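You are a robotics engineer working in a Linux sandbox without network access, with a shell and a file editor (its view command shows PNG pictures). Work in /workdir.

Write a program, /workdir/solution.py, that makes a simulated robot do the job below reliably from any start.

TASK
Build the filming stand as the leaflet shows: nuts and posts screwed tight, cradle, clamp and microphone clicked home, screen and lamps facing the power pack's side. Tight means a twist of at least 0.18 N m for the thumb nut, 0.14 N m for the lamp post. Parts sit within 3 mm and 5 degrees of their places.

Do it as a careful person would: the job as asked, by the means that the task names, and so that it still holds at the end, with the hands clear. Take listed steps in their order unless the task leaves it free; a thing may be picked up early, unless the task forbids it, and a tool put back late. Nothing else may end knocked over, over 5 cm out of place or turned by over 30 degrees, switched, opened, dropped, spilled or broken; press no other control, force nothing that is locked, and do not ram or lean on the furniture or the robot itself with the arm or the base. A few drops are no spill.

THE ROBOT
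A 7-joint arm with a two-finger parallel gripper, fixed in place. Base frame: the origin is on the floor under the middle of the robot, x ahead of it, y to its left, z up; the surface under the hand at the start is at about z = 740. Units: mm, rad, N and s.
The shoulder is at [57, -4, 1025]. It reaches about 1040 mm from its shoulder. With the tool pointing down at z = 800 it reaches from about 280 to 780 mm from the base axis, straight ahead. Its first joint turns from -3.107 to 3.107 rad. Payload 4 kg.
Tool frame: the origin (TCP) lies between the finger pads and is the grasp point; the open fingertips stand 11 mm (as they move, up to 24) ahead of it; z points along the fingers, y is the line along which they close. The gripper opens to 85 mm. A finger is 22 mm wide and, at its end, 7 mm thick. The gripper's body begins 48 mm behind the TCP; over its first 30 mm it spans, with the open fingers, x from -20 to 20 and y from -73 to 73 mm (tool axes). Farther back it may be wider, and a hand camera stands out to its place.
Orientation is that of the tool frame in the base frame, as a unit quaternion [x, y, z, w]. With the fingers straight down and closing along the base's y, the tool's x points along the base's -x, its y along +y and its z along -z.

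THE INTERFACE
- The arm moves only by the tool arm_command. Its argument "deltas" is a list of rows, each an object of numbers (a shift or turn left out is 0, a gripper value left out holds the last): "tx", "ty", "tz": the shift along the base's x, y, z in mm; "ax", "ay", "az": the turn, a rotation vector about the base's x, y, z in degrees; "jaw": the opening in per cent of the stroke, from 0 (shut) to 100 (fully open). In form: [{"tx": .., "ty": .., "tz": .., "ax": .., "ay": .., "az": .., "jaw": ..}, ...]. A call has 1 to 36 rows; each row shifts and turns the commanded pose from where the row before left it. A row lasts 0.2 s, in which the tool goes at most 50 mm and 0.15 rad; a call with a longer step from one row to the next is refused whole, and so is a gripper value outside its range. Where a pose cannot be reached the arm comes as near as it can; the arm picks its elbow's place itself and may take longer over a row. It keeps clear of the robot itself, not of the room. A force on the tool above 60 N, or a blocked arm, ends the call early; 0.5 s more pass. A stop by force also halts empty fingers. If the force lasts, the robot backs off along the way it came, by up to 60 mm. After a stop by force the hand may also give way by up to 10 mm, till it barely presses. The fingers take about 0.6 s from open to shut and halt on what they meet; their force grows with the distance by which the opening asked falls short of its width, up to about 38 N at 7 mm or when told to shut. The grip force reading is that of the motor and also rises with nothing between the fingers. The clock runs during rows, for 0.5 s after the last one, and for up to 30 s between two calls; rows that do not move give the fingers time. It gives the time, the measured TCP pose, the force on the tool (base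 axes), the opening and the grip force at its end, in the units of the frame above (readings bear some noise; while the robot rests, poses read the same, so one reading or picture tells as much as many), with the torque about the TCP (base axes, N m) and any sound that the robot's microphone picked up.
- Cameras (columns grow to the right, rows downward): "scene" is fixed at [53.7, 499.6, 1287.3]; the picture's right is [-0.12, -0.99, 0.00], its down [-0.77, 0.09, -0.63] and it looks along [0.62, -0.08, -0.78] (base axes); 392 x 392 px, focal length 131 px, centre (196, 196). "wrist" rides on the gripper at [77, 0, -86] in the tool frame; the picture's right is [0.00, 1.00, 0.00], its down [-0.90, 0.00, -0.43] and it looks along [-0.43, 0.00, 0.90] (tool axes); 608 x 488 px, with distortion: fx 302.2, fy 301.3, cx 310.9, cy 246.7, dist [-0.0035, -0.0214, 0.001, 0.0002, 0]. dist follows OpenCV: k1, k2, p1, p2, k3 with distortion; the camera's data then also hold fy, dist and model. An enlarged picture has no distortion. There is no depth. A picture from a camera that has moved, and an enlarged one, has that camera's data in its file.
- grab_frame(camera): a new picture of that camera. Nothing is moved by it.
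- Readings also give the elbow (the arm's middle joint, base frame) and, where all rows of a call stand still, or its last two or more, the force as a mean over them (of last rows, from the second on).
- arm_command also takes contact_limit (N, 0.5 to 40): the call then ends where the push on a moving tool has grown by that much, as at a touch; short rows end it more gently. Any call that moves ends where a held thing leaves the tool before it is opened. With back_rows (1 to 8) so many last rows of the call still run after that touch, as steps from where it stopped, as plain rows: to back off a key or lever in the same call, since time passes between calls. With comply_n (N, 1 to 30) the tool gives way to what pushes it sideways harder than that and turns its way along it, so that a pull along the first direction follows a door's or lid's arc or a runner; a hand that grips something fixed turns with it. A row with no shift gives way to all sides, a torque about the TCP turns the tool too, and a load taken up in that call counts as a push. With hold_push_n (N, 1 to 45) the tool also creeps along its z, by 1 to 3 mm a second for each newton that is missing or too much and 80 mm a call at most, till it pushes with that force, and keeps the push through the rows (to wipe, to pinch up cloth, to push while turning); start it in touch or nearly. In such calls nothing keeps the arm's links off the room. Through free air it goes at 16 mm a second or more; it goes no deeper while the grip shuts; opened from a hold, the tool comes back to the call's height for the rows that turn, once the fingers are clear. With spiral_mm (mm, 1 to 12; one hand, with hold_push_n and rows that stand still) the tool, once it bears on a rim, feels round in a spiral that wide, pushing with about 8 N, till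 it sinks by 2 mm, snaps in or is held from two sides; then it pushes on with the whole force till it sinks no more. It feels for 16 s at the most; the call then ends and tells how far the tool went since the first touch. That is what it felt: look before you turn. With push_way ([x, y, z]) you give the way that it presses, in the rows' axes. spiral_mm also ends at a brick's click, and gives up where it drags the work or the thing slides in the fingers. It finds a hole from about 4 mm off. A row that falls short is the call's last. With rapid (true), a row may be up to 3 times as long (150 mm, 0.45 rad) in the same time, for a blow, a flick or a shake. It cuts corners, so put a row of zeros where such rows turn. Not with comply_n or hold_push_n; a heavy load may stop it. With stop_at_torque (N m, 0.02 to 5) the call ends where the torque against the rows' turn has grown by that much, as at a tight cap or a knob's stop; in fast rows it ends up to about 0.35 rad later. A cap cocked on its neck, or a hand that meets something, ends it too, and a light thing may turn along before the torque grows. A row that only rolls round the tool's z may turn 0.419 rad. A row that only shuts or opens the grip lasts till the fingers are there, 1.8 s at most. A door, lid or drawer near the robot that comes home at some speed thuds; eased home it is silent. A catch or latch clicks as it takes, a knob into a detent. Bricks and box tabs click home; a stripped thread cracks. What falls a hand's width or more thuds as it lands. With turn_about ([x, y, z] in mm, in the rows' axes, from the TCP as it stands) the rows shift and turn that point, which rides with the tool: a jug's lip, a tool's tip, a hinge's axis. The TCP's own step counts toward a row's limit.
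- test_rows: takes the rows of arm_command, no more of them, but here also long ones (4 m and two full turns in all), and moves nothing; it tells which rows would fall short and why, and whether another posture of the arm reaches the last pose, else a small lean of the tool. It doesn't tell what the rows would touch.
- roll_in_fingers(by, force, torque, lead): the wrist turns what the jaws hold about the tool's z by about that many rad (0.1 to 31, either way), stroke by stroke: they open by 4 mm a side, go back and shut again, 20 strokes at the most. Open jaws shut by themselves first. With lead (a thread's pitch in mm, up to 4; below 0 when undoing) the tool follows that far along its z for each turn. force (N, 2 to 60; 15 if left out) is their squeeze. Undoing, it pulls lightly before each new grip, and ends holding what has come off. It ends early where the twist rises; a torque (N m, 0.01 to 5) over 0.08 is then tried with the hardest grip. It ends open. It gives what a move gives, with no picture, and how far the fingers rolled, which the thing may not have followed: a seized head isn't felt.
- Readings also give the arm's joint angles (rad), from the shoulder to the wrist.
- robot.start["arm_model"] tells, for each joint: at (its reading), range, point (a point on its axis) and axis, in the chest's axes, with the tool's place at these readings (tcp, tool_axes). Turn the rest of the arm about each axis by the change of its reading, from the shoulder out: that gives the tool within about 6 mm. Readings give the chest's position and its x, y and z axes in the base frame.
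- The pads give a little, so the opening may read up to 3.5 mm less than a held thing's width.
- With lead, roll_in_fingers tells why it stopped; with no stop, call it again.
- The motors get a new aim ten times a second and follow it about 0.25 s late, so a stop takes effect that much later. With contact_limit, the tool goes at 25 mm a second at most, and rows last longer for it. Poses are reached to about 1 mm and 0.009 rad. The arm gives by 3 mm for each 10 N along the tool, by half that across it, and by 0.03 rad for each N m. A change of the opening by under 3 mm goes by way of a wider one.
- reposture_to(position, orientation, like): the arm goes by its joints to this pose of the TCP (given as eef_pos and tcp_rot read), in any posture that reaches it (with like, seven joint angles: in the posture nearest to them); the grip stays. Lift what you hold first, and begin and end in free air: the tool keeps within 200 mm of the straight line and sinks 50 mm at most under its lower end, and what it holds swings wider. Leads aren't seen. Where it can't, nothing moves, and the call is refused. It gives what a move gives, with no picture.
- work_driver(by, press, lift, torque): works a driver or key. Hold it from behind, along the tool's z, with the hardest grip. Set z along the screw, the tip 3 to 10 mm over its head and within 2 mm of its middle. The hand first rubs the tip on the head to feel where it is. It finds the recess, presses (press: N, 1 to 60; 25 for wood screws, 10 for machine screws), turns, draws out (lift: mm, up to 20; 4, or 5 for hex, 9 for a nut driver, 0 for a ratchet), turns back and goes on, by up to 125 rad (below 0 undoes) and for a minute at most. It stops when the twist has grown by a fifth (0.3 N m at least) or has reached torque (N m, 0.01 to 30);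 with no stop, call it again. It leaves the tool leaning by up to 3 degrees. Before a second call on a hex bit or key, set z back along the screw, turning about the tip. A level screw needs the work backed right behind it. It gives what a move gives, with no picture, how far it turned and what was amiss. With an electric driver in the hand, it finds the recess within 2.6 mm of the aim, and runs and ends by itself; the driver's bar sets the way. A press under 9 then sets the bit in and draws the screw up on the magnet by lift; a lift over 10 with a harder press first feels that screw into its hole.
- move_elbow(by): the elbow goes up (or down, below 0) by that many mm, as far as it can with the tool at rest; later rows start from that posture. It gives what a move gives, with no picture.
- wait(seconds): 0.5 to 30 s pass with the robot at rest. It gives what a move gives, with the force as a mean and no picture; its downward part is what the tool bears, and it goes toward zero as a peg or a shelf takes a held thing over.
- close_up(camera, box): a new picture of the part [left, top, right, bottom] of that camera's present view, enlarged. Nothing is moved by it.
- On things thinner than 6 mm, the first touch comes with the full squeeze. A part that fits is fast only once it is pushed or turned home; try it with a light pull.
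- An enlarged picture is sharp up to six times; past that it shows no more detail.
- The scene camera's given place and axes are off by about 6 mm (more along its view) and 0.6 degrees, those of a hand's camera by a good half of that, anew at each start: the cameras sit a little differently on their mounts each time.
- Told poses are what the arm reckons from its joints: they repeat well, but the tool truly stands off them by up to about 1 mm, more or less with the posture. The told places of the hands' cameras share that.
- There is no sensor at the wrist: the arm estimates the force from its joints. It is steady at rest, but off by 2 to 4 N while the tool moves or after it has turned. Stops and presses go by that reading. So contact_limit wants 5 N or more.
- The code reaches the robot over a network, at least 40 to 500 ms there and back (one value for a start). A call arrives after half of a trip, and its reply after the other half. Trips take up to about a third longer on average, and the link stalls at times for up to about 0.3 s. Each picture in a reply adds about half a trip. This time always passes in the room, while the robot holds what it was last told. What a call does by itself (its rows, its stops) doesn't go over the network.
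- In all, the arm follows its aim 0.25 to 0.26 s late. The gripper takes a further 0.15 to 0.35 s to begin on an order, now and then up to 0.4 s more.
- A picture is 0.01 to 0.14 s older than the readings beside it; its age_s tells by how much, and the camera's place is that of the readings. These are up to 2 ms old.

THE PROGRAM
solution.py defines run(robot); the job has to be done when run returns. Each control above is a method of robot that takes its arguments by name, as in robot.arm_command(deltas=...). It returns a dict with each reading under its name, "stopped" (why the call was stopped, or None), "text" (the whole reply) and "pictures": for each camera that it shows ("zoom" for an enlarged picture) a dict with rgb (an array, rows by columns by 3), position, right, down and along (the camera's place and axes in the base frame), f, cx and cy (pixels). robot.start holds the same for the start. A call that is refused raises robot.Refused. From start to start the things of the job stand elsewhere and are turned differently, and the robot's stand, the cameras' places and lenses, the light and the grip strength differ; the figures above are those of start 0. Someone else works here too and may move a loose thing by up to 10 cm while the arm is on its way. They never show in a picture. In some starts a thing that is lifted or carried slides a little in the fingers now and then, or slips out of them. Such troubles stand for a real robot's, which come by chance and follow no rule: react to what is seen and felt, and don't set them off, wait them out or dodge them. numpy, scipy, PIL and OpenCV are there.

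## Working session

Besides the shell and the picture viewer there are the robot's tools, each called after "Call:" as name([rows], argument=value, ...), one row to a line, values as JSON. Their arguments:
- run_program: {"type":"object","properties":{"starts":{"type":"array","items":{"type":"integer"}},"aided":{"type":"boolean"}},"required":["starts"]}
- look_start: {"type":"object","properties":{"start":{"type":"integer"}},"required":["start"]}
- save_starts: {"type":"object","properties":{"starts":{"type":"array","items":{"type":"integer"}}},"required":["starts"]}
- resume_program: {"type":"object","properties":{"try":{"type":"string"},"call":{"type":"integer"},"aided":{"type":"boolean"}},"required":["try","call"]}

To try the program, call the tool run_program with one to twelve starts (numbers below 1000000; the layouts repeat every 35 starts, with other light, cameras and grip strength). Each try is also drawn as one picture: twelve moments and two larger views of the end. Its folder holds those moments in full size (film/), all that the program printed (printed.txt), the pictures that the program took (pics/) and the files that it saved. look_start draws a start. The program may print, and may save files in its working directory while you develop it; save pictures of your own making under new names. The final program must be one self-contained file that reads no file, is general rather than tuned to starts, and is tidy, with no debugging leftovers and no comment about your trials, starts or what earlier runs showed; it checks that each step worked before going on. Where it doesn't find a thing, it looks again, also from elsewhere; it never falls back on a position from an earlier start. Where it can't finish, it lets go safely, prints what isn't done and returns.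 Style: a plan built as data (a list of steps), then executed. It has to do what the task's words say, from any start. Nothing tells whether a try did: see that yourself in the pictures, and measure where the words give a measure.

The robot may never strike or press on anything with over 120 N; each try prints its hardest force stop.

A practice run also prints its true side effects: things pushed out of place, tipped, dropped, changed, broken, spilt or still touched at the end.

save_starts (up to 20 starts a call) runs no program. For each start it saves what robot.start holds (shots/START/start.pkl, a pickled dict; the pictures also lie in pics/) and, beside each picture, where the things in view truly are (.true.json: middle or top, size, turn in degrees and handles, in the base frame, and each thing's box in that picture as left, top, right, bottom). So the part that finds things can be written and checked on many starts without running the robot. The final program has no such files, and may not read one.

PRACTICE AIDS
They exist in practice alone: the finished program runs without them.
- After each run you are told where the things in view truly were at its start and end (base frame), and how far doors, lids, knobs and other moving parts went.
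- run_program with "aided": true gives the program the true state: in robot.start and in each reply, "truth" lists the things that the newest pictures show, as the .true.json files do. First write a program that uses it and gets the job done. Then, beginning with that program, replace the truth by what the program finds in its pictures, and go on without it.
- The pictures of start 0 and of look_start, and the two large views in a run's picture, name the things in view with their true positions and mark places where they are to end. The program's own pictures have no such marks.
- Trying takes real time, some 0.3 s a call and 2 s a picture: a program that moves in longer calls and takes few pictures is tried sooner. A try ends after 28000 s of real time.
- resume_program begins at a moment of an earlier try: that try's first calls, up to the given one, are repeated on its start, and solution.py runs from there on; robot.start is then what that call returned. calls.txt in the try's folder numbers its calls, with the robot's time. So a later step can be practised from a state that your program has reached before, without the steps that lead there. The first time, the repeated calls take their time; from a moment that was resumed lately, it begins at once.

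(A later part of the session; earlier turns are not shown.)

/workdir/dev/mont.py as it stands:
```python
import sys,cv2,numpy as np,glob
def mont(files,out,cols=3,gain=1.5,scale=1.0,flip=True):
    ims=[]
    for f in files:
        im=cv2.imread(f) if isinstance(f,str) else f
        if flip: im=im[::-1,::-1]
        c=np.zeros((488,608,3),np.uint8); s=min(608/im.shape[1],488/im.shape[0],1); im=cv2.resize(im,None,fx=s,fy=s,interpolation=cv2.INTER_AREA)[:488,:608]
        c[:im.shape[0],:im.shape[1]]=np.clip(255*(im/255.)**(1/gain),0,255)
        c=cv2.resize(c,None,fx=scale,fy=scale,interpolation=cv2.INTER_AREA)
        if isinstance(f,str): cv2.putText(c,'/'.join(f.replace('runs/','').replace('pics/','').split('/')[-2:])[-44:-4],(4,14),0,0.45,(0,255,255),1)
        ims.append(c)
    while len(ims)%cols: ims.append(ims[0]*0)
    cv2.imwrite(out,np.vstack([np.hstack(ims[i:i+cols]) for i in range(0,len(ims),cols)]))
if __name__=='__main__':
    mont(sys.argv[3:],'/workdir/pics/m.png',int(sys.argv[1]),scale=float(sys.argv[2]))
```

```bash
cd /workdir && cat src/d_arm.py; cat dev/hooks.py dev/x_slip.py dev/lg.sh
```

```text
# ---------------------------------------------------------------- the arm

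SHOULDER = np.array([60.0, 0.0, 1025.0])
UPPER_ARM, FOREARM, HAND_LENGTH = 421.0, 314.5, 310.0
FULL_OPENING = 85.2
FELL_SHORT = "it fell short"


class Trouble(Exception):
    """Something did not go as meant."""


class Impasse(Trouble):
    """A trouble that trying again won't mend."""


def bearing(point):
    return heading(point - SHOULDER)


def pointing_down(yaw):
    """The tool's orientation with the fingers straight down and the camera looking toward this heading."""
    return turn(z=yaw) @ turn(y=180)


def polar(pose, roll_near=-180.0):
    """A tool pose as bearing, distance, height, roll and two leans, all as the shoulder has them."""
    local = turn(z=-bearing(pose[:3, 3])) @ shift(*-SHOULDER) @ pose
    lean = rotation_vector(turn_onto(-UP, local[:3, 2]))
    roll = heading(-(turn(*-lean) @ local)[:3, 0])
    return np.array([bearing(pose[:3, 3]), local[0, 3], local[2, 3], roll_near + wrapped(roll - roll_near), *lean[:2]])


def from_polar(values):
    around, out, height, roll, sideways, forward = values
    return shift(*SHOULDER) @ turn(z=around) @ shift(out, 0, height) @ turn(sideways, forward) @ pointing_down(roll)


def wrist_of(pose):
    return carry(pose, [0, 0, -HAND_LENGTH]) - SHOULDER


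def reachable(pose, stretch=727.0):
    wrist = wrist_of(pose)
    span = length(wrist)
    if not (258 < span < stretch and length(wrist[:2]) > 120 and abs(polar(pose)[3] + 180) < 165):
        return False
    bend = (span ** 2 + FOREARM ** 2 - UPPER_ARM ** 2) / (2 * span * FOREARM)
    dip = np.arcsin(wrist[2] / span) - np.arccos(min(bend, 1))
    forearm = np.r_[wrist[:2] / length(wrist[:2]) * np.cos(dip), np.sin(dip)]
    return angle_between(forearm, pose[:3, 2]) < 112


def drawn_in(pose, stretch=727.0):
    """The pose, shifted toward the shoulder as far as the arm's length wants."""
    wrist = wrist_of(pose)
    excess = max(0.0, 1 - np.sqrt(max(stretch ** 2 - wrist[2] ** 2, 1.0)) / length(wrist[:2]))
    return shift(*-excess * wrist[:2]) @ pose


def pointing_at(point, distance, roll):
    """A tool pose that points at the point from this far, as upright as the arm's reach allows."""
    for lean in sorted(range(-55, 31, 5), key=abs):
        pose = shift(*point) @ turn(z=bearing(point)) @ turn(y=lean) @ pointing_down(roll) @ shift(z=-distance)
        if reachable(pose, 715):
            return pose
    return None


def straight(start, goal, step):
    """Poses from start (not among them) to goal, at most step mm apart."""
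    change = difference(goal, start)
    count = int(max(length(change[:3]) / step, length(change[3:]) / min(8.0, step))) + 1
    return [shift(*(start[:3, 3] + change[:3] * i / count)) @ turn(*(change[3:] * i / count)) @ shift(*-start[:3, 3]) @ start
            for i in range(1, count + 1)]


class Arm:
    """The robot, moved by tool poses."""

    def __init__(self, robot):
        self.robot = robot
        self.mount = Mount()
        self.lens = robot.start["pictures"]["wrist"]
        self.reply = robot.start
        self.offset = camera_pose(self.lens) @ inverse(CAMERA_IN_TOOL)[:, 3] - [*robot.start["eef_pos"], 1]
        self.pose = self.measured()
        self.heard = ""

    @property
    def opening(self):
        return self.reply["gripper_width"]

    def measured(self):
        pose = shift(*(self.reply["eef_pos"] + self.offset[:3]))
        pose[:3, :3] = Rotation.from_quat(self.reply["tcp_rot"]).as_matrix()
        return pose

    def ask(self, control, **arguments):
        try:
            return getattr(self.robot, control)(**arguments)
        except self.robot.Refused as refusal:
            raise Trouble(f"the robot refused: {refusal}") from refusal

    def call(self, control, **arguments):
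        self.reply = self.ask(control, **arguments)
        self.pose = self.measured()
        self.heard += self.reply["text"]
        return self.reply

    def pause(self):
        self.call("wait", seconds=0.5)

    def is_at(self, pose):
        miss = difference(self.measured(), pose)
        return length(miss[:3]) < 6 and length(miss[3:]) < 3

    def follow(self, poses, opening=None, opening_row=0, **options):
        """Leads the tool through the poses, one a row. Tells why it stopped short, if it did."""
        for first in range(0, len(poses), 36):
            chunk = poses[first:first + 36]
            rows = [dict(zip(("tx", "ty", "tz", "ax", "ay", "az"), difference(pose, before).round(4).tolist()))
                    for before, pose in zip([self.pose, *chunk], chunk)]
            if opening is not None and not first:
                rows[opening_row]["jaw"] = float(np.clip(100 * opening / FULL_OPENING, 0, 100))
            if self.call("arm_command", deltas=rows, **options)["stopped"]:
                return self.reply["stopped"]
            if "hold_push_n" not in options:
                if not self.is_at(chunk[-1]):
                    self.pause()
                if not self.is_at(chunk[-1]):
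                    return FELL_SHORT
                self.pose = chunk[-1]
        return None

    def move(self, goal, step=20.0, **options):
        return self.follow(straight(self.pose, goal, step), **options)

    def stay(self, rows=1, **options):
        return self.follow([self.pose] * rows, **options)

    def ease(self, goal, force=9.0):
        """Goes gently to the goal and tells whether it got there; a first stop may be just a push letting up."""
        return any(not self.move(goal, 5, contact_limit=force) for _ in range(2))

    def roll(self, angle, advance, **options):
        """Turns the tool about its own axis while it advances along it."""
        shares = np.linspace(0, 1, int(abs(angle) / 23) + 2)[1:]
        return self.follow([self.pose @ turn(z=angle * s) @ shift(z=advance * s) for s in shares], **options)

    def unfold(self):
        """Brings an arm that is bent over backward into the usual posture, with its first joint toward the tool."""
        joints, around = self.reply["joint angles"], bearing(self.pose[:3, 3])
        if min(joints[1::2]) < 0 and abs(wrapped(np.degrees(joints[0]) + around)) > 60 or min(joints[3::2]) < 0:
            pose = shift(*self.pose[:3, 3]) @ shift(z=60) @ pointing_down(around - 90)
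            self.call("reposture_to", position=pose[:3, 3].tolist(),
                      orientation=Rotation.from_matrix(pose[:3, :3]).as_quat().tolist(),
                      like=[float(-np.radians(around)), 0.3, 0, 1.4, 0, 1.4, 1.6])

    def swing(self, start, goal):
        """Poses on a bow about the shoulder from start (not among them) to goal."""
        first, last = polar(start, np.degrees(self.reply["joint angles"][6]) - 180), polar(goal)
        count = 1
        while True:
            poses = [drawn_in(from_polar(values)) for values in np.linspace(first, last, count + 1)]
            steps = np.array([difference(b, a) for a, b in zip(poses, poses[1:])])
            excess = max(np.linalg.norm(steps[:, :3], axis=1).max() / 44, np.linalg.norm(steps[:, 3:], axis=1).max() / 7.8)
            if excess <= 1:
                return poses[1:]
            count = int(count * excess) + 1

    def picture(self, points=None, margin=6.0):
        """A view of these points and margin mm around them; with none, of all that is ahead of the fingers."""
        size = np.array(self.lens["rgb"].shape[1::-1])
        frame = size * [[0.15, 0], [0.87, 0.72]]
        if points is not None:
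            local = carry(inverse(self.pose @ CAMERA_IN_TOOL @ self.mount.pose), points)
            scale = self.lens["f"] / np.maximum(local[:, 2:], 30)
            pixels = local[:, :2] * scale + [self.lens["cx"], self.lens["cy"]]
            low, high = np.clip([(pixels - margin * scale).min(axis=0), (pixels + margin * scale).max(axis=0)], 0, size)
            half = size * max(((high - low) / size).max(), 0.2) / 2
            middle = np.clip((low + high) / 2, half, size - half)
            frame = np.array([middle - half, middle + half])
        reply = self.ask("close_up", camera="wrist", box=frame.round().astype(int).ravel().tolist())
        view = View(reply["pictures"]["zoom"], self.mount, self.opening)
        log("   picture: pose off by", difference(view.tool, self.pose))  #dev
        self.pose = view.tool
        self.offset[:3] += 0.2 * (view.tool[:3, 3] - self.reply["eef_pos"] - self.offset[:3])
        return view


# ---- development hooks
import pickle as _pk, base64 as _b64, time as _tm
np.set_printoptions(suppress=True, linewidth=250, precision=2)
_LOG = open("log.txt", "w"); _N = [0, 0.0]; _T0 = _tm.time()
def log(*a):
    _LOG.write(f"[{_N[0]} {_N[1]:.0f}] " + " ".join(f"{x:.2f}" if isinstance(x, float) else str(np.array(x)) if isinstance(x, tuple) and all(isinstance(y, float) for y in x) else str(x) for x in a) + "\n"); _LOG.flush()
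def brief(p): return np.r_[p[:3, 3], heading(p[:3, 0]), angle_between(p[:3, 2], [0, 0, 1])].round(1)
def state(arm):
    r = arm.reply
    extra = [l for l in r["text"].split("\n") if l.split(":")[0] not in ("time", "eef_pos", "tcp_rot", "force", "wrist_torque", "gripper_width", "finger_force", "joint angles", "elbow", "chest position", "chest axes")]
    return f"F{r['force']} T{r['wrist_torque']} w{r['gripper_width']} g{r['finger_force']} " + " | ".join(extra)
def snap(view, body, screens=()):
    im = np.clip(255 * (view.rgb[..., ::-1] / 255.) ** (1 / 1.5), 0, 255).astype(np.uint8).copy()
    t = Trace(view, *body, 1, [*view.fingers, *screens])
    if t.share:
        for p, h in zip(t.pixels, t.hits()): cv2.circle(im, tuple(np.round(p * 16).astype(int)), 16, (0, 255, 0) if h > .5 else (0, 0, 255), -1, cv2.LINE_AA, 4)
    view.n = getattr(view, "n", -1) + 1
    name = f"v{_N[0]}{'abcdefghijklmnopqrstuvwxyz'[view.n % 26]}"
    _SNAPS[name] = (cv2.imencode(".jpg", im[::-1, ::-1])[1].tobytes(), body[1], view.mount.pose, view.fingers[0][1], [k for k, v in KINDS.items() if v.shape is body[0]], [([k for k, v in KINDS.items() if v.shape is s], p) for s, p in screens])
    _pk.dump((name, _SNAPS.pop(name)), _SF); _SF.flush()
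    return name
_TF = open("truth.pkl", "wb"); _SNAPS = {}; _LT = []; _SF = open("snaps.pkl", "wb"); _ST = {}
class Spy:
    def __init__(s, r): s.r = r; s.start = r.start; s.Refused = r.Refused
    def __getattr__(s, n):
        def f(**k):
            _N[0] += 1
            rep = getattr(s.r, n)(**k); _N[1] = rep.get("time", _N[1])
            if rep.get("truth"): _pk.dump((_N[0], rep["truth"]), _TF); _TF.flush(); _LT[:] = rep["truth"]
            for l in rep["text"].split("\n"):
                if l.startswith("heard") and "snap" not in l or l.startswith("stopped") and not any(w in l for w in ("as much as was asked", "torque", "sank")): log("NOTE", n, l)
            return rep
        return f
def save(b):
    T = b.scene.things
    _ST[_N[0]] = dict(mount=b.arm.mount.pose, offset=b.arm.offset, level=b.scene.level, front=b.scene.front, ground=b.scene.ground.points[b.scene.ground.vertices], lens={k: v for k, v in b.arm.lens.items() if k != "rgb"},
        things=[(t.kind.name, t.pose, T.index(t.holder) if t.holder in T else None, t.fitted) for t in T], built={k: T.index(v) for k, v in b.built.items()},
        reply={k: v for k, v in b.arm.reply.items() if k not in ("pictures", "truth")}, n=_N[0])
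    _pk.dump(_ST, open("states.pkl", "wb")); log("SAVED", _N[0], "real", round(_tm.time() - _T0), "cpu", round(_tm.process_time()))
_STATE = None
def restore(b):
    if not _STATE: return False
    d = _STATE; b.arm.mount.pose = d["mount"]; b.arm.offset = d["offset"]; b.scene.level = d["level"]; b.scene.front = d.get("front", 0); b.arm.pose = b.arm.measured()
    T = b.scene.things = [Thing(KINDS[n], p, None, f) for n, p, h, f in d["things"]]
    for t, x in zip(T, d["things"]): t.holder = None if x[2] is None else T[x[2]]
    b.scene.note_ground()
    if "ground" in d: b.scene.ground = ConvexHull(d["ground"])
    b.built = {k: T[i] for k, i in d["built"].items()}; _N[0] = d["n"]
    return True
_Spy0 = Spy.__init__
def _spy_init(s, r):
    _Spy0(s, r)
    if _STATE: s.start = {**_STATE["reply"], "pictures": {"wrist": {**_STATE["lens"], "rgb": np.zeros((488, 608, 3), np.uint8)}}}
Spy.__init__ = _spy_init

_DROP = {'cradle': .5, 'left filter': 1, 'right filter': .6, 'phone': .8, 'clamp': .8, 'microphone': 1, 'windscreen': 1}
_aim0, _done, _rng = Builder.aim, set(), []
def _aim(b, step, doubting):
    if not _rng: _rng.append(np.random.default_rng(int(abs(b.built["foot"].pose[0, 3]) * 100)))
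    rng, arm = _rng[0], b.arm
    if step.name not in _done:
        _done.add(step.name)
        if rng.random() < _DROP.get(step.name, 0):
            up, on = b.route(b.over(b.goal_of(step), step.depth + 28)); path = up + on
            k = int(rng.integers(0, max(len(up) + 1, min(int(len(path) * .6), 30))))
            arm.follow(path[:k + 4], min(85, b.grasp.grip.width + 8), k); arm.pause(); arm.stay(3, opening=0)
            log("INDUCED", step.name, k, len(up), len(path), brief(arm.pose)); b.feel_part()
    _aim0(b, step, doubting)
Builder.aim = _aim
_build0 = Builder.build
def _build(b):
    while True:
        try: return _build0(b)
        except Trouble as e:
            st = b.undone[0]; log("GAVE UP", st.name, e)
            if st.kind != 'filter': raise
            print("GAVE UP", st.name, e); b.withdraw(); b.plan = [s for s in b.plan if s.kind != 'filter' or s.name in b.built]
Builder.build = _build
#!/bin/bash
# lg.sh RUN PATTERN [width]
grep -E "$2" /workdir/runs/$1/log.txt | sed -E "s/(\| )?joints allow a turn about the tool's z of: \[[^]]*\]//; s/ +/ /g; s/; the commanded pose now lies on the row's line, as far along as the tool got//; s/the force on the tool changed by as much as was asked/force/; s/mean force: \[[^]]*\]//; s/\(the readings are from after the stop\)//g; s/the commanded pose is now the measured one//g" | cut -c1-${3:-260}
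```

```bash
cd /workdir && cat src/c_vision.py
```

```text
# ---------------------------------------------------------------- pictures

CAMERA_IN_TOOL = shift(76.8, 0, -86.7) @ turn(y=-25.5) @ turn(z=90)


class Mount:
    """How the wrist camera truly sits, against its told pose."""

    def __init__(self):
        self.pose = np.eye(4)


def camera_pose(picture):
    pose = shift(*picture["position"])
    pose[:3, :3] = Rotation.from_matrix(np.c_[picture["right"], picture["down"], picture["along"]]).as_matrix()
    return pose


def table_colour(rgb):
    """The colour of the picture's light, greyish ground."""
    pixels = rgb[::4, ::4].reshape(-1, 3) + 1
    richness = np.ptp(pixels, axis=1) / pixels.max(axis=1)
    pixels = pixels[richness <= max(0.3, np.percentile(richness, 20))]
    value = pixels.mean(axis=1)
    return np.median(pixels[value > 0.6 * np.percentile(value, 90)], axis=0)


def brush(size):
    return cv2.getStructuringElement(cv2.MORPH_ELLIPSE, (size, size))


class View:
    """An enlarged (hence undistorted) picture of the wrist camera."""

    def __init__(self, picture, mount, opening):
        self.rgb = picture["rgb"]
        self.size = np.array(self.rgb.shape[1::-1])
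        self.focal = picture["f"]
        self.centre = np.array([picture["cx"], picture["cy"]]) - 0.5
        self.told = camera_pose(picture)
        self.tool = self.told @ inverse(CAMERA_IN_TOOL)
        self.mount = mount
        self.fingers = [(FINGER, self.tool @ pose) for pose in finger_poses(opening)]
        self.tone = np.log(cv2.GaussianBlur(self.rgb.astype(np.float32), (0, 0), 0.8) + 20)
        self.grain = float(np.median(np.abs(self.tone[:, 2:] - self.tone[:, :-2]))) / 2

    @property
    def pose(self):
        return self.told @ self.mount.pose

    @cached_property
    def colours(self):
        """For each colour's name, where the picture shows it."""
        plain = cv2.GaussianBlur(self.rgb.astype(np.float32), (0, 0), 1.2)
        hue, richness, value = cv2.split(cv2.cvtColor(plain / table_colour(plain), cv2.COLOR_RGB2HSV))

        def tint(low, high, least):
            return ((hue - low) % 360 < high - low) & (richness > least) & (value > 0.2)

        masks = {"red": tint(-20, 18, 0.3), "wood": tint(16, 40, 0.17), "yellow": tint(36, 66, 0.15) | (value > 1.5),
                 "teal": tint(160, 200, 0.12), "blue": tint(205, 245, 0.2), "white": (richness < 0.13) & (value > 1.15),
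                 "grey": (richness < 0.3) & (value > 0.28), "dark": value < 0.72, "plain": richness < 0.3, "any": value >= 0}
        return {name: mask.astype(np.uint8) for name, mask in masks.items()}

    @cached_property
    def ridges(self):
        """How clear an edge there is at each pixel (0 to 255), for each of eight directions."""
        dx, dy = (cv2.Sobel(self.tone, cv2.CV_32F, *order) / 8 for order in ((1, 0), (0, 1)))
        lean = [cv2.GaussianBlur(part.mean(axis=2), (0, 0), 1.0) for part in (dy * dy - dx * dx, -2 * dx * dy)]
        power, direction = np.hypot(*lean), np.degrees(np.arctan2(lean[1], lean[0])) / 2
        clear = 255 * power / (power + (0.012 + 1.5 * self.grain) ** 2)
        return [(clear * (np.abs(wrapped(direction - 22.5 * i, 180)) < 20)).astype(np.uint8) for i in range(8)]

    def widened(self, size, weights=1):
        """The ridges, made to reach over this many pixels."""
        return np.array([cv2.blur(cv2.dilate(ridge * weights, brush(size)), (size, size)) for ridge in self.ridges])

    def eye(self, frame):
        return carry(inverse(frame), self.pose[:3, 3])

    def project(self, points):
        """Pixels and depths of points in the base frame."""
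        local = carry(inverse(self.pose), points)
        depth = np.maximum(local[..., 2], 1.0)
        return local[..., :2] / depth[..., None] * self.focal + self.centre, depth

    def project_strokes(self, pose, points, strokes):
        """The strokes of an outline in pixels, as complex numbers."""
        return (self.project(carry(pose, points + strokes))[0] - self.project(carry(pose, points))[0]) @ [1, 1j]

    def ground(self, pixels, z):
        """Where the rays through these pixels meet the level z."""
        pose = self.pose
        rays = np.c_[(pixels - self.centre) / self.focal, np.ones(len(pixels))] @ pose[:3, :3].T
        return pose[:3, 3] + rays * ((z - pose[2, 3]) / np.minimum(rays[:, 2:], -1e-3))

    def shows(self, points, screens=()):
        """Which points are in the picture and not behind one of the screens, (shape, pose) each."""
        pixels, _ = self.project(points)
        seen = ((pixels > 2) & (pixels < self.size - 3)).all(axis=-1)
        for shape, pose in screens:
            seen[seen] = ~shape.hides(carry(inverse(pose), points[seen]), self.eye(pose))
        return seen

    def look_up(self, image, points, unseen, *layers):
        """The image's values where the points show."""
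        pixels = self.project(points)[0].round().astype(int)
        kept = np.clip(pixels, 0, self.size - 1)
        return np.where((kept == pixels).all(axis=-1), image[(*layers, kept[..., 1], kept[..., 0])], unseen)

    def sample(self, image, pixels):
        flat = pixels.reshape(len(pixels), -1, 2).astype(np.float32)
        found = cv2.remap(image, flat, None, cv2.INTER_LINEAR, borderMode=cv2.BORDER_REPLICATE)
        return found.reshape(pixels.shape[:-1] + image.shape[2:])


class Trace:
    """A model's outline in one view, with the picture's edges within reach (mm) across it."""

    def __init__(self, view, shape, pose, reach, screens=()):
        points, strokes = shape.outline(view.eye(pose))
        points, strokes = carry(pose, points), strokes @ pose[:3, :3].T
        seen = view.shows(points, screens)
        self.share = seen.mean() if len(seen) else 0.0
        self.points = points[seen]
        if not seen.any():
            return
        self.pixels, depth = view.project(self.points)
        along = view.project(self.points + strokes[seen])[0] - self.pixels
        self.weights = np.linalg.norm(along, axis=1) + 1e-6
        along /= self.weights[:, None]
        across = along[:, ::-1] * [-1, 1]
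        self.scale = view.focal / np.median(depth)
        self.lengths = self.weights / self.scale
        self.weights /= self.weights.mean()
        slant = -((self.pixels - view.centre) * across).sum(axis=1) / view.focal
        self.slopes = np.c_[across, slant] @ view.pose[:3, :3].T * (view.focal / depth)[:, None]
        self._find_edges(view, along, across, int(reach * self.scale) + 4)

    def _find_edges(self, view, along, across, span):
        steps = np.arange(-span - 2.0, span + 3)
        grid = (self.pixels[:, None, None] + across[:, None, None] * steps[None, :, None, None]
                + along[:, None, None] * np.array([-2.0, 0, 2])[None, None, :, None])
        tone = view.sample(view.tone, grid)
        profile = tone.mean(axis=2)
        slope = np.sqrt((((profile[:, 2:] - profile[:, :-2]) / 2) ** 2).mean(axis=2))
        skew = np.sqrt((((tone[:, 2:-2, 2] - tone[:, 2:-2, 0]) / 4) ** 2).mean(axis=2))
        before, here, after = slope[:, :-2], slope[:, 1:-1], slope[:, 2:]
        peak = (here > before) & (here >= after)
        self.offsets = steps[2:-2] + peak * (after - before) / np.maximum(4 * here - 2 * before - 2 * after, 1e-9)
        clear = np.maximum(here - 1.2 * skew - 1.2 * view.grain, 0) ** 2
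        self.strengths = peak * clear / (clear + (0.008 + view.grain) ** 2)
        self.contrasts = np.minimum(here / 0.1, 1) ** 0.5

    def pull(self, moved, blur):
        """For each point, how far (pixels) the edges near it are, and how much that counts."""
        misses = self.offsets - moved[:, None]
        near = self.strengths * self.contrasts * np.exp(-0.5 * (misses / blur) ** 2)
        total = near.sum(axis=1) + 1e-9
        return (near * misses).sum(axis=1) / total, self.weights * total / (total + 0.25)

    def hits(self):
        """For each point, how well an edge lies on it, from 0 to 1."""
        slack = 0.7 + 0.35 * self.scale
        return (self.strengths * np.exp(-0.5 * (self.offsets / slack) ** 2)).max(axis=1)


def leverage(trace, frame):
    """How far the outline moves across itself (pixels) for shifts and turns in the frame's axes."""
    slopes = trace.slopes @ frame[:3, :3]
    return np.c_[slopes, np.radians(np.cross(carry(inverse(frame), trace.points), slopes))]


def nudge(change):
    return shift(*change[:3]) @ turn(*change[3:])


def solve(terms, spread, strayed, blur):
    """The change that lays the traces on their edges; terms are (trace, leverage) each.

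    spread tells how uncertain each unknown was, strayed how far it has been changed so far.
    """
    stiffness = 1 / np.maximum(spread, 1e-4) ** 2
    change = np.zeros(len(spread))
    for _ in range(4):
        matrix, vector = np.diag(stiffness), -stiffness * (strayed + change)
        for trace, lever in terms:
            width = max(blur * trace.scale, 0.8)
            misses, weights = trace.pull(lever @ change, width)
            weighted = lever.T * weights / (width ** 2 * max(3.0, len(weights) / 60))
            matrix += weighted @ lever
            vector += weighted @ misses
        change += np.linalg.solve(matrix, vector)
    return change


def blurs(reach):
    """Ever narrower widths (mm) in which an edge draws the outline."""
    return [b for b in (5.0, 3.2, 2.0, 1.3, 0.8, 0.5) if b <= reach * 0.7] + [0.35, 0.3]


def fit(shape, pose, views, spread, reach=3.0, screens=(), frame=None):
    """Refines a pose. spread: how far it may be off, as shifts and turns in the frame's axes."""
    frame = pose if frame is None else frame
    within = inverse(frame) @ pose
    strayed = np.zeros(6)
    for blur in blurs(reach):
        traces = [Trace(v, shape, frame @ within, 3 * blur, [*v.fingers, *screens]) for v in views]
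        change = solve([(t, leverage(t, frame)) for t in traces if t.share], np.array(spread, float), strayed, blur)
        strayed += change
        frame = frame @ nudge(change)
    return frame @ within


def edge_match(shape, pose, view, screens=()):
    """The share of the outline that lies on edges, and the share of it that is in view."""
    trace = Trace(view, shape, pose, 0.8, [*view.fingers, *screens])
    return (float(np.average(trace.hits(), weights=trace.weights)) if trace.share else 0.0), trace.share


def colour_match(shape, pose, view, screens=()):
    """The share of the shape's faces that has the right colour in the view."""
    spots, colours = shape.surface(view.eye(pose))
    seen = view.shows(carry(pose, spots), [*view.fingers, *screens])
    columns, rows = view.project(carry(pose, spots[seen]))[0].round().astype(int).T
    names, counts = np.unique(colours[seen], return_counts=True)
    agreed = [view.colours[name][rows, columns][colours[seen] == name].mean() for name in names]
    return float(np.average(agreed, weights=np.sqrt(counts))) if agreed else 0.0


def likeness(shape, pose, views, screens=()):
    """How well the views show the shape in this pose, from 0 to 1, by its edges and its colours."""
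    scores, weights = [0.0], [0.03]
    for view in views:
        edges, share = edge_match(shape, pose, view, screens)
        scores.append(edges * colour_match(shape, pose, view, screens))
        weights.append(share ** 2)
    return float(np.average(scores, weights=weights))


def direction_of(strokes):
    """Which of a view's eight directions the projected strokes have."""
    return np.round(np.angle(strokes) * 8 / np.pi).astype(int) % 8


def search_step(shape):
    return float(np.clip(shape.radius / 14, 3, 10))


def candidates(shape, stance, period, view, middle, radius, count):
    """Rough poses, within radius of middle, in which the view may show the shape.

    stance gives its tilt and height; after a turn by period about the vertical it looks the same.
    """
    step = search_step(shape)
    ticks = np.arange(-radius, radius + step, step)
    places = np.stack(np.meshgrid(ticks, ticks, [0.0]), axis=-1).reshape(-1, 3)
    places = places[np.linalg.norm(places, axis=1) < radius + step] + [middle[0], middle[1], 0]
    places = places[view.shows(places + stance[:3, 3])]
    if not len(places):
        return []
    size = int(0.5 * step * view.focal / np.median(view.project(places + stance[:3, 3])[1])) * 2 + 1
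    ridges = view.widened(size)
    colours = {name: cv2.dilate(view.colours[name], brush(size)) for name in set(shape.spot_colours)}
    found = []
    for yaw in np.linspace(0, period, int(np.radians(period) * shape.radius / (1.6 * step)) + 1, endpoint=False):
        pose = turn(z=yaw) @ stance
        spots, names = shape.surface(carry(inverse(pose), [0, 0, 5000]))
        left, agreed = places, np.ones(len(places))
        for name in sorted(set(names), key=lambda n: colours[n].mean()):
            some = carry(pose, thinned(spots[names == name], 14))
            hopeful = view.look_up(colours[name], left[:, None] + thinned(some, 3), 0.7).mean(axis=1) > 0.4
            left, agreed = left[hopeful], agreed[hopeful]
            agreed = agreed * view.look_up(colours[name], left[:, None] + some, 0.7).mean(axis=1)
            left, agreed = left[agreed > 0.6], agreed[agreed > 0.6]
        tiles = (left[:, :2] // (25 * step)) @ [1000, 1]
        for tile in np.unique(tiles):
            here = left[tiles == tile]
            typical = shift(*here.mean(axis=0)) @ pose
            points, strokes = (thinned(a, 70) for a in shape.outline(view.eye(typical)))
            along = view.project_strokes(typical, points, strokes)
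            edges = view.look_up(ridges, here[:, None] + carry(pose, points), 70, direction_of(along))
            scores = np.average(edges, axis=1, weights=np.abs(along)) * agreed[tiles == tile]
            found.append((scores.max(), shift(*here[scores.argmax()]) @ pose))
    best = []
    for _, pose in sorted(found, key=lambda item: -item[0])[:60]:
        if all(length(pose[:3, 3] - other[:3, 3]) > 4 * step or length(difference(pose, other)[3:]) > 40 for other in best):
            best.append(pose)
    return best[:count]


def settle(shape, pose, views, reach, screens=(), slide=None, rise=0.0, tilt=0.0, spin=None):
    """Refines the pose of a thing that may be off by about reach; it rises and tilts only as far as is told."""
    slide = reach if slide is None else slide
    spin = np.degrees(reach / shape.radius) if spin is None else spin
    return fit(shape, pose, views, (slide, slide, rise, tilt, tilt, spin), reach, screens, shift(*pose[:3, 3]))


def spot_leaflet(views, foot):
    """The length of the leaflet's outline that lies on edges, and its pose; no single view holds it whole."""
    places = carry(foot, np.stack(np.meshgrid(range(-320, 321, 8), range(96, 441, 8), [0]), axis=-1).reshape(-1, 3))
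    points, strokes = (thinned(rows, 80) for rows in LEAFLET.outline(500 * UP))
    ridges = [view.widened(9) for view in views]

    def likeliest(yaw):
        pose, scores = turn(z=heading(foot[:3, 0]) + yaw), 0
        for view, image in zip(views, ridges):
            if view.shows(places).mean() > 0.1:
                along = view.project_strokes(shift(*places.mean(axis=0)) @ pose, points, strokes)
                scores += view.look_up(image, places[:, None] + carry(pose, points), 90, direction_of(along)).mean(axis=1)
        return settle(LEAFLET, shift(*places[np.argmax(scores)]) @ pose, views, 8)

    def support(pose):
        traces = [Trace(view, LEAFLET, pose, 0.8, view.fingers) for view in views]
        return sum((trace.hits() - 0.3) @ trace.lengths for trace in traces if trace.share)

    return max(((support(pose), pose) for pose in map(likeliest, range(-21, 22, 3))), key=lambda item: item[0])


class Sieve:
    """A part's looks from all sides, as masks on a coarse grid: it finds the part at any slant."""
    TILE = 14

    def __init__(self, kind, views, middle, known):
        self.kind, self.shape, self.views = kind, kind.shape, views
        self.step = float(np.clip(self.shape.radius / 12, 1.7, max(4, self.shape.radius / 20)))
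        self.half = int(1.2 * self.shape.radius / self.step) + 1
        self.names = np.unique(self.shape.spot_colours)
        self.fresh = {view: unexplained(view, known) for view in views}
        self.layers = {view: self._layers(view, middle) for view in views}
        self._make_masks(max(np.mean([length(view.pose[:3, 3] - middle) for view in views]), 2 * self.shape.radius))

    def _layers(self, view, middle):
        """Widened pictures of the fresh edges in each direction, and of the part's colours."""
        size = int(0.7 * self.step * view.focal / length(view.pose[:3, 3] - middle)) * 2 + 1
        edges = view.widened(size, self.fresh[view]) / 255
        return np.array([*(edges - 0.5 * np.roll(edges, 4, axis=0) - 0.2),
                         *[cv2.dilate(view.colours[name], brush(size)) for name in self.names]], np.float32)

    def _make_masks(self, distance):
        shape, size = self.shape, 2 * self.half + 1
        spins = np.linspace(0, 2 * np.pi, 3 * self.half, endpoint=False)[:, None]
        self.slants, edges, colours = [], [], []

        def flat(points):
            x, y, z = carry(facing, points).T
            return (x + 1j * y) * distance / (distance + z) / self.step

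        def masks(points, layers, weights):
            cells = (points * np.exp(1j * spins)).round() + self.half * (1 + 1j)
            weights, rows, columns = np.broadcast_arrays(weights, np.arange(len(spins))[:, None],
                                                         ((layers * size + cells.imag) * size + cells.real).astype(int))
            return sparse.csr_matrix((weights.ravel(), (rows.ravel(), columns.ravel())),
                                     (len(spins), (8 + len(self.names)) * size ** 2), np.float32)

        for side in sides_of(self.kind.period):
            facing, eye = turn_onto(side, -UP) @ shift(*-shape.middle), shape.middle + distance * side
            points, strokes = shape.outline(eye)
            along = flat(points + strokes) - flat(points)
            some = thinned(along, 70)
            edges.append(masks(flat(thinned(points, 70)), direction_of(some * np.exp(1j * spins)),
                               np.abs(some) / np.abs(some).sum() * np.sqrt(np.abs(along).sum())))
            spots, names = (thinned(rows, 20) for rows in shape.surface(eye))
            colours.append(masks(flat(spots), 8 + np.searchsorted(self.names, names), 1 / max(len(spots), 1)))
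            self.slants += [turn(z=spin) @ facing for spin in np.degrees(spins[:, 0])]
        self.edges, self.colours, self.slants = sparse.vstack(edges), sparse.vstack(colours), np.array(self.slants)

    def glimpses(self, view, middle, radius):
        """Scores and rough poses, of unsure distance, in which this view may show the part."""
        ticks = np.arange(-radius, radius + 1, self.TILE * self.step)
        cells = (np.arange(2 * self.half + self.TILE) - self.half - (self.TILE - 1) / 2) * self.step
        grid = np.stack(np.meshgrid(cells, cells, [0.0]), axis=-1)[:, :, 0]
        found = []
        for aside in np.stack(np.meshgrid(ticks - ticks.mean(), ticks - ticks.mean(), [0.0]), axis=-1).reshape(-1, 3):
            pose, place = view.pose, middle + aside
            frame = shift(*place) @ turn_onto(pose[:3, 2], place - pose[:3, 3]) @ shift(*-pose[:3, 3]) @ pose
            inside = view.shows(carry(frame, grid))
            if length(aside) > radius + self.TILE * self.step / 2 or not inside[self.half:-self.half, self.half:-self.half].any():
                continue
            pixels = view.project(carry(frame, grid))[0]
            patch = np.array([view.sample(layer, pixels) * inside for layer in self.layers[view]])
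            if (patch[:8].max(axis=0) > 0.2).sum() < 3 * self.half or patch[8:].max() < 1:
                continue
            windows = sliding_window_view(patch, (self.TILE, self.TILE), axis=(1, 2)).reshape(-1, self.TILE ** 2)
            scores = (self.edges @ windows) * (self.colours @ windows)
            best = scores.max(axis=1)
            for _ in range(8):
                i = best.argmax()
                row, column = divmod(scores[i].argmax(), self.TILE)
                found.append((best[i], frame @ shift(*grid[self.half + row, self.half + column]) @ self.slants[i]))
                best[self.kind.alike(self.slants, self.slants[i], 28)] = -np.inf
        return sorted(found, key=lambda item: -item[0])[:100]

    def ranged(self, score, pose, view, level):
        """The pose shifted along this view's line of sight to where the other views show the part best, with a score."""
        shape, sight = self.shape, view.pose[:3, 3] - carry(pose, self.shape.middle)
        shares = np.arange(-0.11, 0.11, min(self.step, 4) / length(sight))
        moves = np.outer(shares, sight)
        sunk = level - 5 - carry(pose, shape.corners)[:, 2].min() - moves[:, 2]
        scores = score / 10 - np.abs(shares) / 3 - np.maximum(sunk, 0) / 10
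        for other in self.views:
            if other is not view:
                (points, strokes), (spots, names) = shape.outline(other.eye(pose)), shape.surface(other.eye(pose))
                along, layers = other.project_strokes(pose, points, strokes), self.layers[other]
                edges = other.look_up(layers, carry(pose, points) + moves[:, None], 0, direction_of(along))
                colours = other.look_up(layers, carry(pose, spots) + moves[:, None], 0, 8 + np.searchsorted(self.names, names))
                scores += np.average(edges, axis=1, weights=np.abs(along)) * colours.sum(axis=1) / max(len(spots), 1)
        return scores.max(), shift(*moves[scores.argmax()]) @ pose

    def evidence(self, pose, screens):
        """How much fresh edge the part in this pose accounts for, where its colours agree."""
        total = 0.0
        for view in self.views:
            trace = Trace(view, self.shape, pose, 0.8, [*view.fingers, *screens])
            if trace.share:
                hits = trace.hits() * view.sample(self.fresh[view], trace.pixels)
                crowding = np.exp(-0.5 * (cdist(trace.pixels, trace.pixels) / trace.scale) ** 2) @ trace.lengths / 2.5
                total += (hits / np.maximum(crowding, 1) - 0.2) @ trace.lengths * colour_match(self.shape, pose, view, screens)
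        return total / len(self.views) / (2 * np.pi * self.shape.radius)


def sides_of(period, spacing=15):
    """Directions, evenly spread, from which a thing with this period looks different."""
    return [(turn(z=around) @ turn(y=down))[:3, 2] for down in np.arange(spacing / 2, 180, spacing)
            for around in np.linspace(0, period, max(1, int(period * np.sin(np.radians(down)) / spacing)), endpoint=False)]


def unexplained(view, bodies):
    """For each pixel, how far an edge there is news, given that the view shows these bodies."""
    fresh = np.ones(view.rgb.shape[:2], np.float32)
    for shape, pose in bodies:
        points, strokes = shape.outline(view.eye(pose))
        seen = view.shows(carry(pose, points))
        ends, depths = view.project(carry(pose, points[seen, None] + strokes[seen, None] * [[-0.5], [0.5]]))
        if seen.any():
            cv2.polylines(fresh, ends.round().astype(np.int32), False, 0.3, int(2 + 1.5 * view.focal / depths.mean()))
        if shape is LEAFLET:
            pixels, depths = view.project(carry(pose, shape.skin))
            if (depths > 60).sum() > 2:
                cv2.fillConvexPoly(fresh, cv2.convexHull(pixels[depths > 60].astype(np.int32)), 0.3)
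    return fresh


def red_strips(view, level):
    """Middles of the red patches that, at this level, have about the cross bar's size; the likeliest first."""
    red, green, blue = cv2.split(view.rgb.astype(np.float32) + 4)
    found = []
    for ratio in (1.5, 2.0, 2.6):
        mask = (red > ratio * np.maximum(green, blue)) & (green - blue < 0.22 * (red - blue))
        _, labels, sizes, _ = cv2.connectedComponentsWithStats(mask.astype(np.uint8))
        for label in np.flatnonzero(sizes[1:, cv2.CC_STAT_AREA] >= 20) + 1:
            points = view.ground(np.argwhere(labels == label)[:, ::-1], level)
            middle, sides, _ = cv2.minAreaRect(points[:, :2].astype(np.float32))
            miss = np.abs(np.sort(sides)[::-1] - (BAR.high - BAR.low)[:2]) @ [1 / 60, 1 / 15]
            found.append((miss, np.array([*middle, level])))
    return [middle for miss, middle in sorted(found, key=lambda item: item[0]) if miss < 3]


def calibrate(mount, sightings, reach):
    """Refines the mount and the poses together; sightings are (shape, pose, views, spread, screens) each."""
    poses = [pose for _, pose, *_ in sightings]
    spread = np.r_[np.hstack([s[3] for s in sightings]), 4, 4, 4, 0.5, 0.5, 0.5]
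    strayed = np.zeros(len(spread))
    for blur in blurs(reach) + [0.2]:
        terms = []
        for i, (shape, _, views, _, screens) in enumerate(sightings):
            for view in views:
                trace = Trace(view, shape, poses[i], 3 * blur, screens or view.fingers)
                if trace.share:
                    lever = np.zeros((len(trace.points), len(spread)))
                    lever[:, 6 * i:6 * i + 6] = leverage(trace, poses[i])
                    lever[:, -6:] = -leverage(trace, view.pose)
                    terms.append((trace, lever))
        change = solve(terms, spread, strayed, blur)
        strayed += change
        poses = [pose @ nudge(change[6 * i:6 * i + 6]) for i, pose in enumerate(poses)]
        mount.pose = mount.pose @ nudge(change[-6:])
    return poses
```

```bash
cd /workdir && cat dev/lib.py dev/t25.py dev/t26.py dev/t28.py dev/drops.py; ls runs runs/018* | head -80
```

```text
import glob,pickle,json,os,sys,time
for _f in sorted(glob.glob('/workdir/src/[a-f]_*.py')): exec(compile(open(_f).read(),_f,'exec'))
np.set_printoptions(suppress=True,linewidth=200,precision=2)
sys.path.insert(0,'/workdir/dev')
from mont import mont
def load(path,mount):
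    d=pickle.load(open(path+'.pkl','rb'))
    if 'cam' in d:
        c=dict(d['cam']); c['rgb']=cv2.imread(path+'.png')[...,::-1].copy(); v=View(c,mount,d['last']['gripper_width']); v.truth=d['truth']
    else:
        v=View(list(d['pictures'].values())[0],mount,85.2); v.truth=d.get('truth')
    return v
def draw(v,items,scale=2,fing=True):
    im=cv2.resize(v.rgb[...,::-1],None,fx=scale,fy=scale,interpolation=cv2.INTER_CUBIC)
    im=np.clip(255*(im/255.)**(1/1.6),0,255).astype(np.uint8)
    for sh,pose in items:
        t=Trace(v,sh,pose,1,v.fingers if fing else ())
        if not t.share: continue
        for p,h in zip(t.pixels,t.hits()):
            cv2.circle(im,tuple(np.round(((p+.5)*scale-.5)*16).astype(int)),16,(0,255,0) if h>.5 else (0,0,255),-1,cv2.LINE_AA,4)
    return im[::-1,::-1].copy()
def tile(ims,cols,out='/workdir/pics/m.png'):
    h=max(i.shape[0] for i in ims); w=max(i.shape[1] for i in ims)
    ims=[cv2.copyMakeBorder(i,0,h-i.shape[0],0,w-i.shape[1],0) for i in ims]
    while len(ims)%cols: ims.append(ims[0]*0)
    cv2.imwrite(out,np.vstack([np.hstack(ims[i:i+cols]) for i in range(0,len(ims),cols)]))
def rect(v,frame,xs,ys,ppm,grid=10):
    X,Y=np.meshgrid(np.arange(xs[0],xs[1],1/ppm),np.arange(ys[1],ys[0],-1/ppm))
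    px,_=v.project(carry(frame,np.stack([X,Y,0*X],-1)))
    im=cv2.remap(v.rgb[...,::-1],px.astype(np.float32),None,cv2.INTER_CUBIC)
    im=np.clip(255*(im/255.)**(1/1.7),0,255).astype(np.uint8)
    gx=np.arange(np.ceil(xs[0]/grid)*grid,xs[1],grid); gy=np.arange(np.ceil(ys[0]/grid)*grid,ys[1],grid)
    for x in gx:
        cv2.putText(im,f'{x:g}',(int((x-xs[0])*ppm)-8,10),0,0.35,(0,255,255))
        for y in gy: cv2.drawMarker(im,(int(round((x-xs[0])*ppm)),int(round((ys[1]-y)*ppm))),(255,255,0),cv2.MARKER_CROSS,4)
    for y in gy: cv2.putText(im,f'{y:g}',(0,int((ys[1]-y)*ppm)+4),0,0.35,(0,255,255))
    return im
def calib(items,mount,reach=5,fix=None):
    """items: [shape,pose,views,spread]"""
    n=len(items); strayed=np.zeros(6*n+6); spread=np.r_[np.hstack([i[3] for i in items]),4,4,4,.6,.6,.6]
    for blur in blurs(reach)+[.3]:
        terms=[]
        for k,(sh,pose,views,_) in enumerate(items):
            for v in views:
                t=Trace(v,sh,pose,3*blur,v.fingers)
                if not t.share: continue
                L=np.zeros((len(t.points),6*n+6)); L[:,6*k:6*k+6]=leverage(t,pose); L[:,-6:]=-leverage(t,v.pose); terms.append((t,L))
        ch=solve(terms,spread,strayed,blur); strayed+=ch
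        for k in range(n): items[k][1]=items[k][1]@nudge(ch[6*k:6*k+6])
        mount.pose=mount.pose@nudge(ch[-6:])
def vec(p): return np.r_[p[:3,3],rotation_vector(p)]
NAMES={'stand foot':(FOOT,0,0),'shutter remote':(REMOTE,0,0),'power pack':(PACK,0,0),'spacer tube':(SPACER,0,0),'cross bar':(BAR,0,0),'thumb nut':(NUT,0,0),'lamp post':(POST,0,0),'phone cradle':(CRADLE,0,7),'video lamp':(LAMP,2.8,0),'filming phone':(PHONE,0,0),'warm filter':(FILTER,0,0),'top clamp':(CLAMP,0,8),'microphone':(MICROPHONE,0,9),'foam windscreen':(WINDSCREEN,0,0)}
def truth(s):
    T={}
    L=[t for f in glob.glob(f'/workdir/shots/{s%35}/pics/*.true.json') for t in json.load(open(f))['things']]
    L+=[t for f in glob.glob(f'/workdir/runs/007_start{s%35}/*.pkl') for t in pickle.load(open(f,'rb'))['truth'] or []]
    for t in L: T[(t['name'],tuple(t.get('centre',t.get('top'))))]=t
    return list(T.values())
def tpose(t):
    sh,dy,dz=NAMES[t['name']]
    return shift(*t['centre'][:2],t['foot_top_z'][0]+dz)@turn(z=t['yaw'])@shift(y=dy)
def log(*a): pass
def brief(p): return np.r_[p[:3, 3], heading(p[:3, 0]), angle_between(p[:3, 2], [0, 0, 1])].round(1)
def picfile(run,n):
    calls=[int(l.split()[0]) for l in open(f'/workdir/runs/{run}/calls.txt') if 'close_up' in l]
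    F=sorted(glob.glob(f'/workdir/runs/{run}/pics/*_zoom.png'),key=lambda f:int(os.path.basename(f).split('_')[0]))
    return F[calls[-len(F):].index(n)]
def pic(run,n,mount,w=85.2):
    f=picfile(run,n); c=json.load(open(f[:-4]+'.json')); c['rgb']=cv2.imread(f)[...,::-1].copy()
    return View(c,mount,w)
def topview(sc,c,r=160,S=480,extra=(),mark=None):
    im=np.full((S,S,3),255,np.uint8); L=[]
    for sh,p,col in [(*t.body,(0,0,255) if t is mark else (0,0,0)) for t in sc.things]+[(*b,(0,160,0)) for b in extra]:
        for s in sh.solids: P=carry(p,s.corners); L.append((P[:,2].max(),P,col))
    for z,P,col in sorted(L,key=lambda x:x[0]):
        q=cv2.convexHull((np.c_[c[1]-P[:,1],c[0]-P[:,0]]*S/2/r+S/2).astype(np.int32)); o=im.copy(); g=int(max(60,240-(z-740)*1.3))
        cv2.fillConvexPoly(o,q,(g,g,g)); im=cv2.addWeighted(o,.4,im,.6,0); cv2.polylines(im,[q],True,col,1,cv2.LINE_AA)
    return im
def state_of(run,n=None):
    S=pickle.load(open(f'/workdir/runs/{run}/states.pkl','rb')); d=S[max(k for k in S if n is None or k<=n)]
    b=Builder.__new__(Builder); b.scene=sc=Scene(); sc.level=d['level']; sc.front=d.get('front',0); b.held=None
    T=sc.things=[Thing(KINDS[n],p,None,f) for n,p,h,f in d['things']]
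    for t,x in zip(T,d['things']): t.holder=None if x[2] is None else T[x[2]]
    b.built={k:T[i] for k,i in d['built'].items()}; sc.note_ground()
    if 'ground' in d: sc.ground=ConvexHull(d['ground'])
    b.mount=Mount(); b.mount.pose=d['mount']; return b
def snap(*a): return ''
"""search test on drops: t25.py wide|close idx..."""
exec(open('/workdir/dev/drops.py').read())
TN = {'remote':'shutter remote','spacer':'spacer tube','cradle':'phone cradle','lamp':'video lamp','phone':'filming phone','filter':'warm filter','clamp':'top clamp','windscreen':'foam windscreen'}
def truths(d,which):
    f=open(f"/workdir/runs/{d['run']}/truth.pkl",'rb'); T=[]
    while True:
        try: n,t=pickle.load(f)
        except EOFError: break
        if n in d[which]: T+=[x for x in t if x['name']==TN.get(d['kind'],d['kind'])]
    return T
def search(sc,kind,views,middle,radius,g):
    t0=time.time(); F=sc.search(kind,views,middle,radius,g)
    return [(e,likeness(kind.shape,p,views,sc.screens((kind.shape,p),views)),0,0,p) for e,p in [(e,t.pose) for e,t in F[:12]]],round(time.time()-t0)
def one(a):
    which,i=a; d=DROPS[i]
    if not d[which]: return f'#{i} no views',None
    sc=dscene(d); kind=KINDS[d['kind']]; views=dviews(d,which); T=truths(d,which)
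    mid=d['place']+20*UP if which=='wide' else np.array(d['truth']['centre'])+[4,-3,2]
    out,tm=search(sc,kind,views,mid,220 if which=='wide' else 25,[d['origin']] if which=='wide' or length(d['origin'][:3,3]-mid)<40 else [])
    def err(p):
        c=carry(p,kind.shape.middle); t=min(T,key=lambda t:length(t['centre']-c),default=None)
        return (999,0) if t is None else (round(length(t['centre']-c),1),round(angle_between(p[:3,2],UP)-t['tilt']))
    if not out: return f"#{i} {d['kind']} NOTHING {tm} {len(T)}",None
    e=err(out[0][4]); ok=e[0]<4 and (abs(e[1])<6 or d['kind']=='spacer'); p0=out[0][4]
    riv=[o for o in out if not(length(o[4][:3,3]-p0[:3,3])<5 and kind.alike(o[4],p0,15))][:1]
    return f"#{i} {d['kind'][:6]} {'ok' if ok else 'NEAR' if e[0]<15 else 'BAD'} "+' | '.join(f'{o[0]:.2f} {o[1]:.2f} {err(o[4])}' for o in out[:1]+riv)+f' {tm}',out
if __name__=='__main__':
    from multiprocessing import Pool
    which=sys.argv[1]; I=[int(a) for a in sys.argv[2:] if a.isdigit()]+[d['i'] for d in DROPS if d['kind'] in sys.argv[2:] or len(sys.argv)==2]
    R=pickle.load(open('/tmp/found.pkl','rb')) if os.path.exists('/tmp/found.pkl') else {}
    with Pool(2) as P:
        for i,(line,out) in zip(I,P.imap(one,[(which,i) for i in I])): print(line,flush=True); R[which,i]=out
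    pickle.dump(R,open('/tmp/found.pkl','wb'))
"""grasp planning for the drops"""
exec(open('/workdir/dev/t19.py').read().split("if __name__")[0]); exec(open('/workdir/dev/drops.py').read().split('\n',1)[1])
R=pickle.load(open('/workdir/dev/found.pkl','rb'))
def setup(i):
    d=DROPS[i]; first=[x for x in DROPS if x['run']==d['run']][0]
    o=R.get(('close',i)) 
    if not o or i in (21,49,65,66): o=R['wide',i]
    pose=o[0][-1]
    if d['kind']=='spacer' and pose[2,2]<-.5: pose=pose@shift(z=34.8)@turn(x=180)
    b=Dry.__new__(Dry); b.scene=sc=dscene(first); b.built={'foot':sc.named('foot')[0]}; b.out=[]; b.held=None; sc.note_ground()
    for st in PLAN:
        if st.kind==d['kind']: break
        p=(sc.loose(st.kind) or [None])[0]
        if p is None: p=Thing(KINDS[st.kind],np.eye(4)); sc.things.append(p)
        p.pose=b.seat_of(st); p.fitted=True; p.holder=b.built[st.base]; b.built[st.name]=p
    for p in sc.loose(st.kind): sc.forget(p)
    p=Thing(KINDS[st.kind],pose,upset=True); p.pose=levelled(p)
    dep,n=min(((gap([p.body],[t.body],0),t) for t in sc.things),key=lambda x:x[0])
    if dep<-2 and pose[2,2]>.97 and not n.kind.grips: p.holder=n; dep=0
    sc.things.append(p); return b,st,p,dep
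def one(i):
    if i in (1,7,12): return ''
    b,st,p,dep=setup(i); t=brief(p.pose)[4]; z=lowest([p.body])-b.scene.level; r=length((p.middle-SHOULDER)[:2])
    if dep<-3: return ''
    do(b,st); return f"#{i} t{t:.0f} z{z:.0f} r{r:.0f} "+' | '.join(b.out) if b.out else ''
if __name__=='__main__':
    from multiprocessing import Pool
    with Pool(2) as P:
        for l in P.imap(one,list(map(int,sys.argv[1:])) or range(100)):
            if l: print(l,flush=True)
exec(open('/workdir/dev/lib.py').read()); exec(open('src/g_plan.py').read())
from collections import Counter
b=state_of(sys.argv[1]); scene=b.scene; st=[s for s in PLAN if s.name not in b.built][0]
ims=[]
for part in scene.loose(st.kind):
    kind=part.kind; goals=np.array([b.seat_of(st)@t for t in kind.twins]); own=[part.body]; allo=scene.bodies(part); others=scene.bodies(part,part.holder)
    print(brief(part.pose),polar(part.pose)[:2]); C=Counter()
    for cost,grip,pose in grasp_poses(part,kind.grips,ALL_LEANS,scene.level,goals):
        hold=inverse(part.pose)@pose; g=kind.grips.index(grip)
        if not is_clear(hand(pose, grip.width), allo): r='shut'
        elif not is_clear(hand(pose, grip.width+7), others): r='open'
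        elif not is_clear(hand(part.pose @ squared(hold, grip), grip.width + 5), own, 1.5): r='own'
        elif not access(pose,grip.width+7,others): r='access'
        elif choose_goal(scene, squared(hold, grip), grip, goals, others) is None: r='goal'
        elif not reachable(shift(z=20)@pose,729): r='lift'
        else: r='OK'
        C[g,r]+=1
        if C[g,r]<3: print('  ',g,r,round(cost),polar(pose),length(wrist_of(pose)))
    print(sorted(C.items())); ims.append(topview(scene,part.middle-[80,30,0],260,mark=part))
tile(ims,2)
exec(open('/workdir/dev/lib.py').read())
DROPS=[]
for r in sorted(glob.glob('/workdir/runs/015_*')):
    for d in pickle.load(open(r+'/drops.pkl','rb')):
        d['run']=os.path.basename(r); d['i']=len(DROPS); DROPS.append(d)
def dviews(d,which):
    m=Mount(); m.pose=d['mount']; return [pic(d['run'],n,m) for n in d[which]]
def dscene(d):
    sc=Scene(); sc.level=d['level']; sc.front=d['front']; sc.things=[Thing(KINDS[n],p) for n,p,h in d['things']]
    for t,x in zip(sc.things,d['things']): t.holder=None if x[2] is None else sc.things[x[2]]
    sc.named('foot')[0].fitted=True
    return sc
runs:
002_start1
004_start0
005_start0
006_start0
007_start0
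007_start1
007_start10
007_start11
007_start2
007_start3
007_start4
007_start5
007_start6
007_start7
007_start8
007_start9
008_start7
009_start0
010_start19
010_start33
010_start7
011_start7
012_start7
013_start1
013_start19
013_start3
013_start32
014_start36
014_start40
014_start44
014_start48
014_start60
014_start64
014_start66
014_start69
015_start12
015_start17
015_start2
015_start21
015_start26
015_start7
016_start101
016_start71
016_start73
016_start75
016_start79
016_start90
016_start95
016_start99
017_start101
017_start71
017_start73
017_start75
017_start79
017_start95
018_start105
018_start107
018_start109
018_start111
018_start113
018_start115

runs/018_start105:
calls.txt
film
film.png
log.txt
pics
printed.txt
snaps.pkl
solution.py
states.pkl
truth.pkl

runs/018_start107:
calls.txt
film
film.png
log.txt
```

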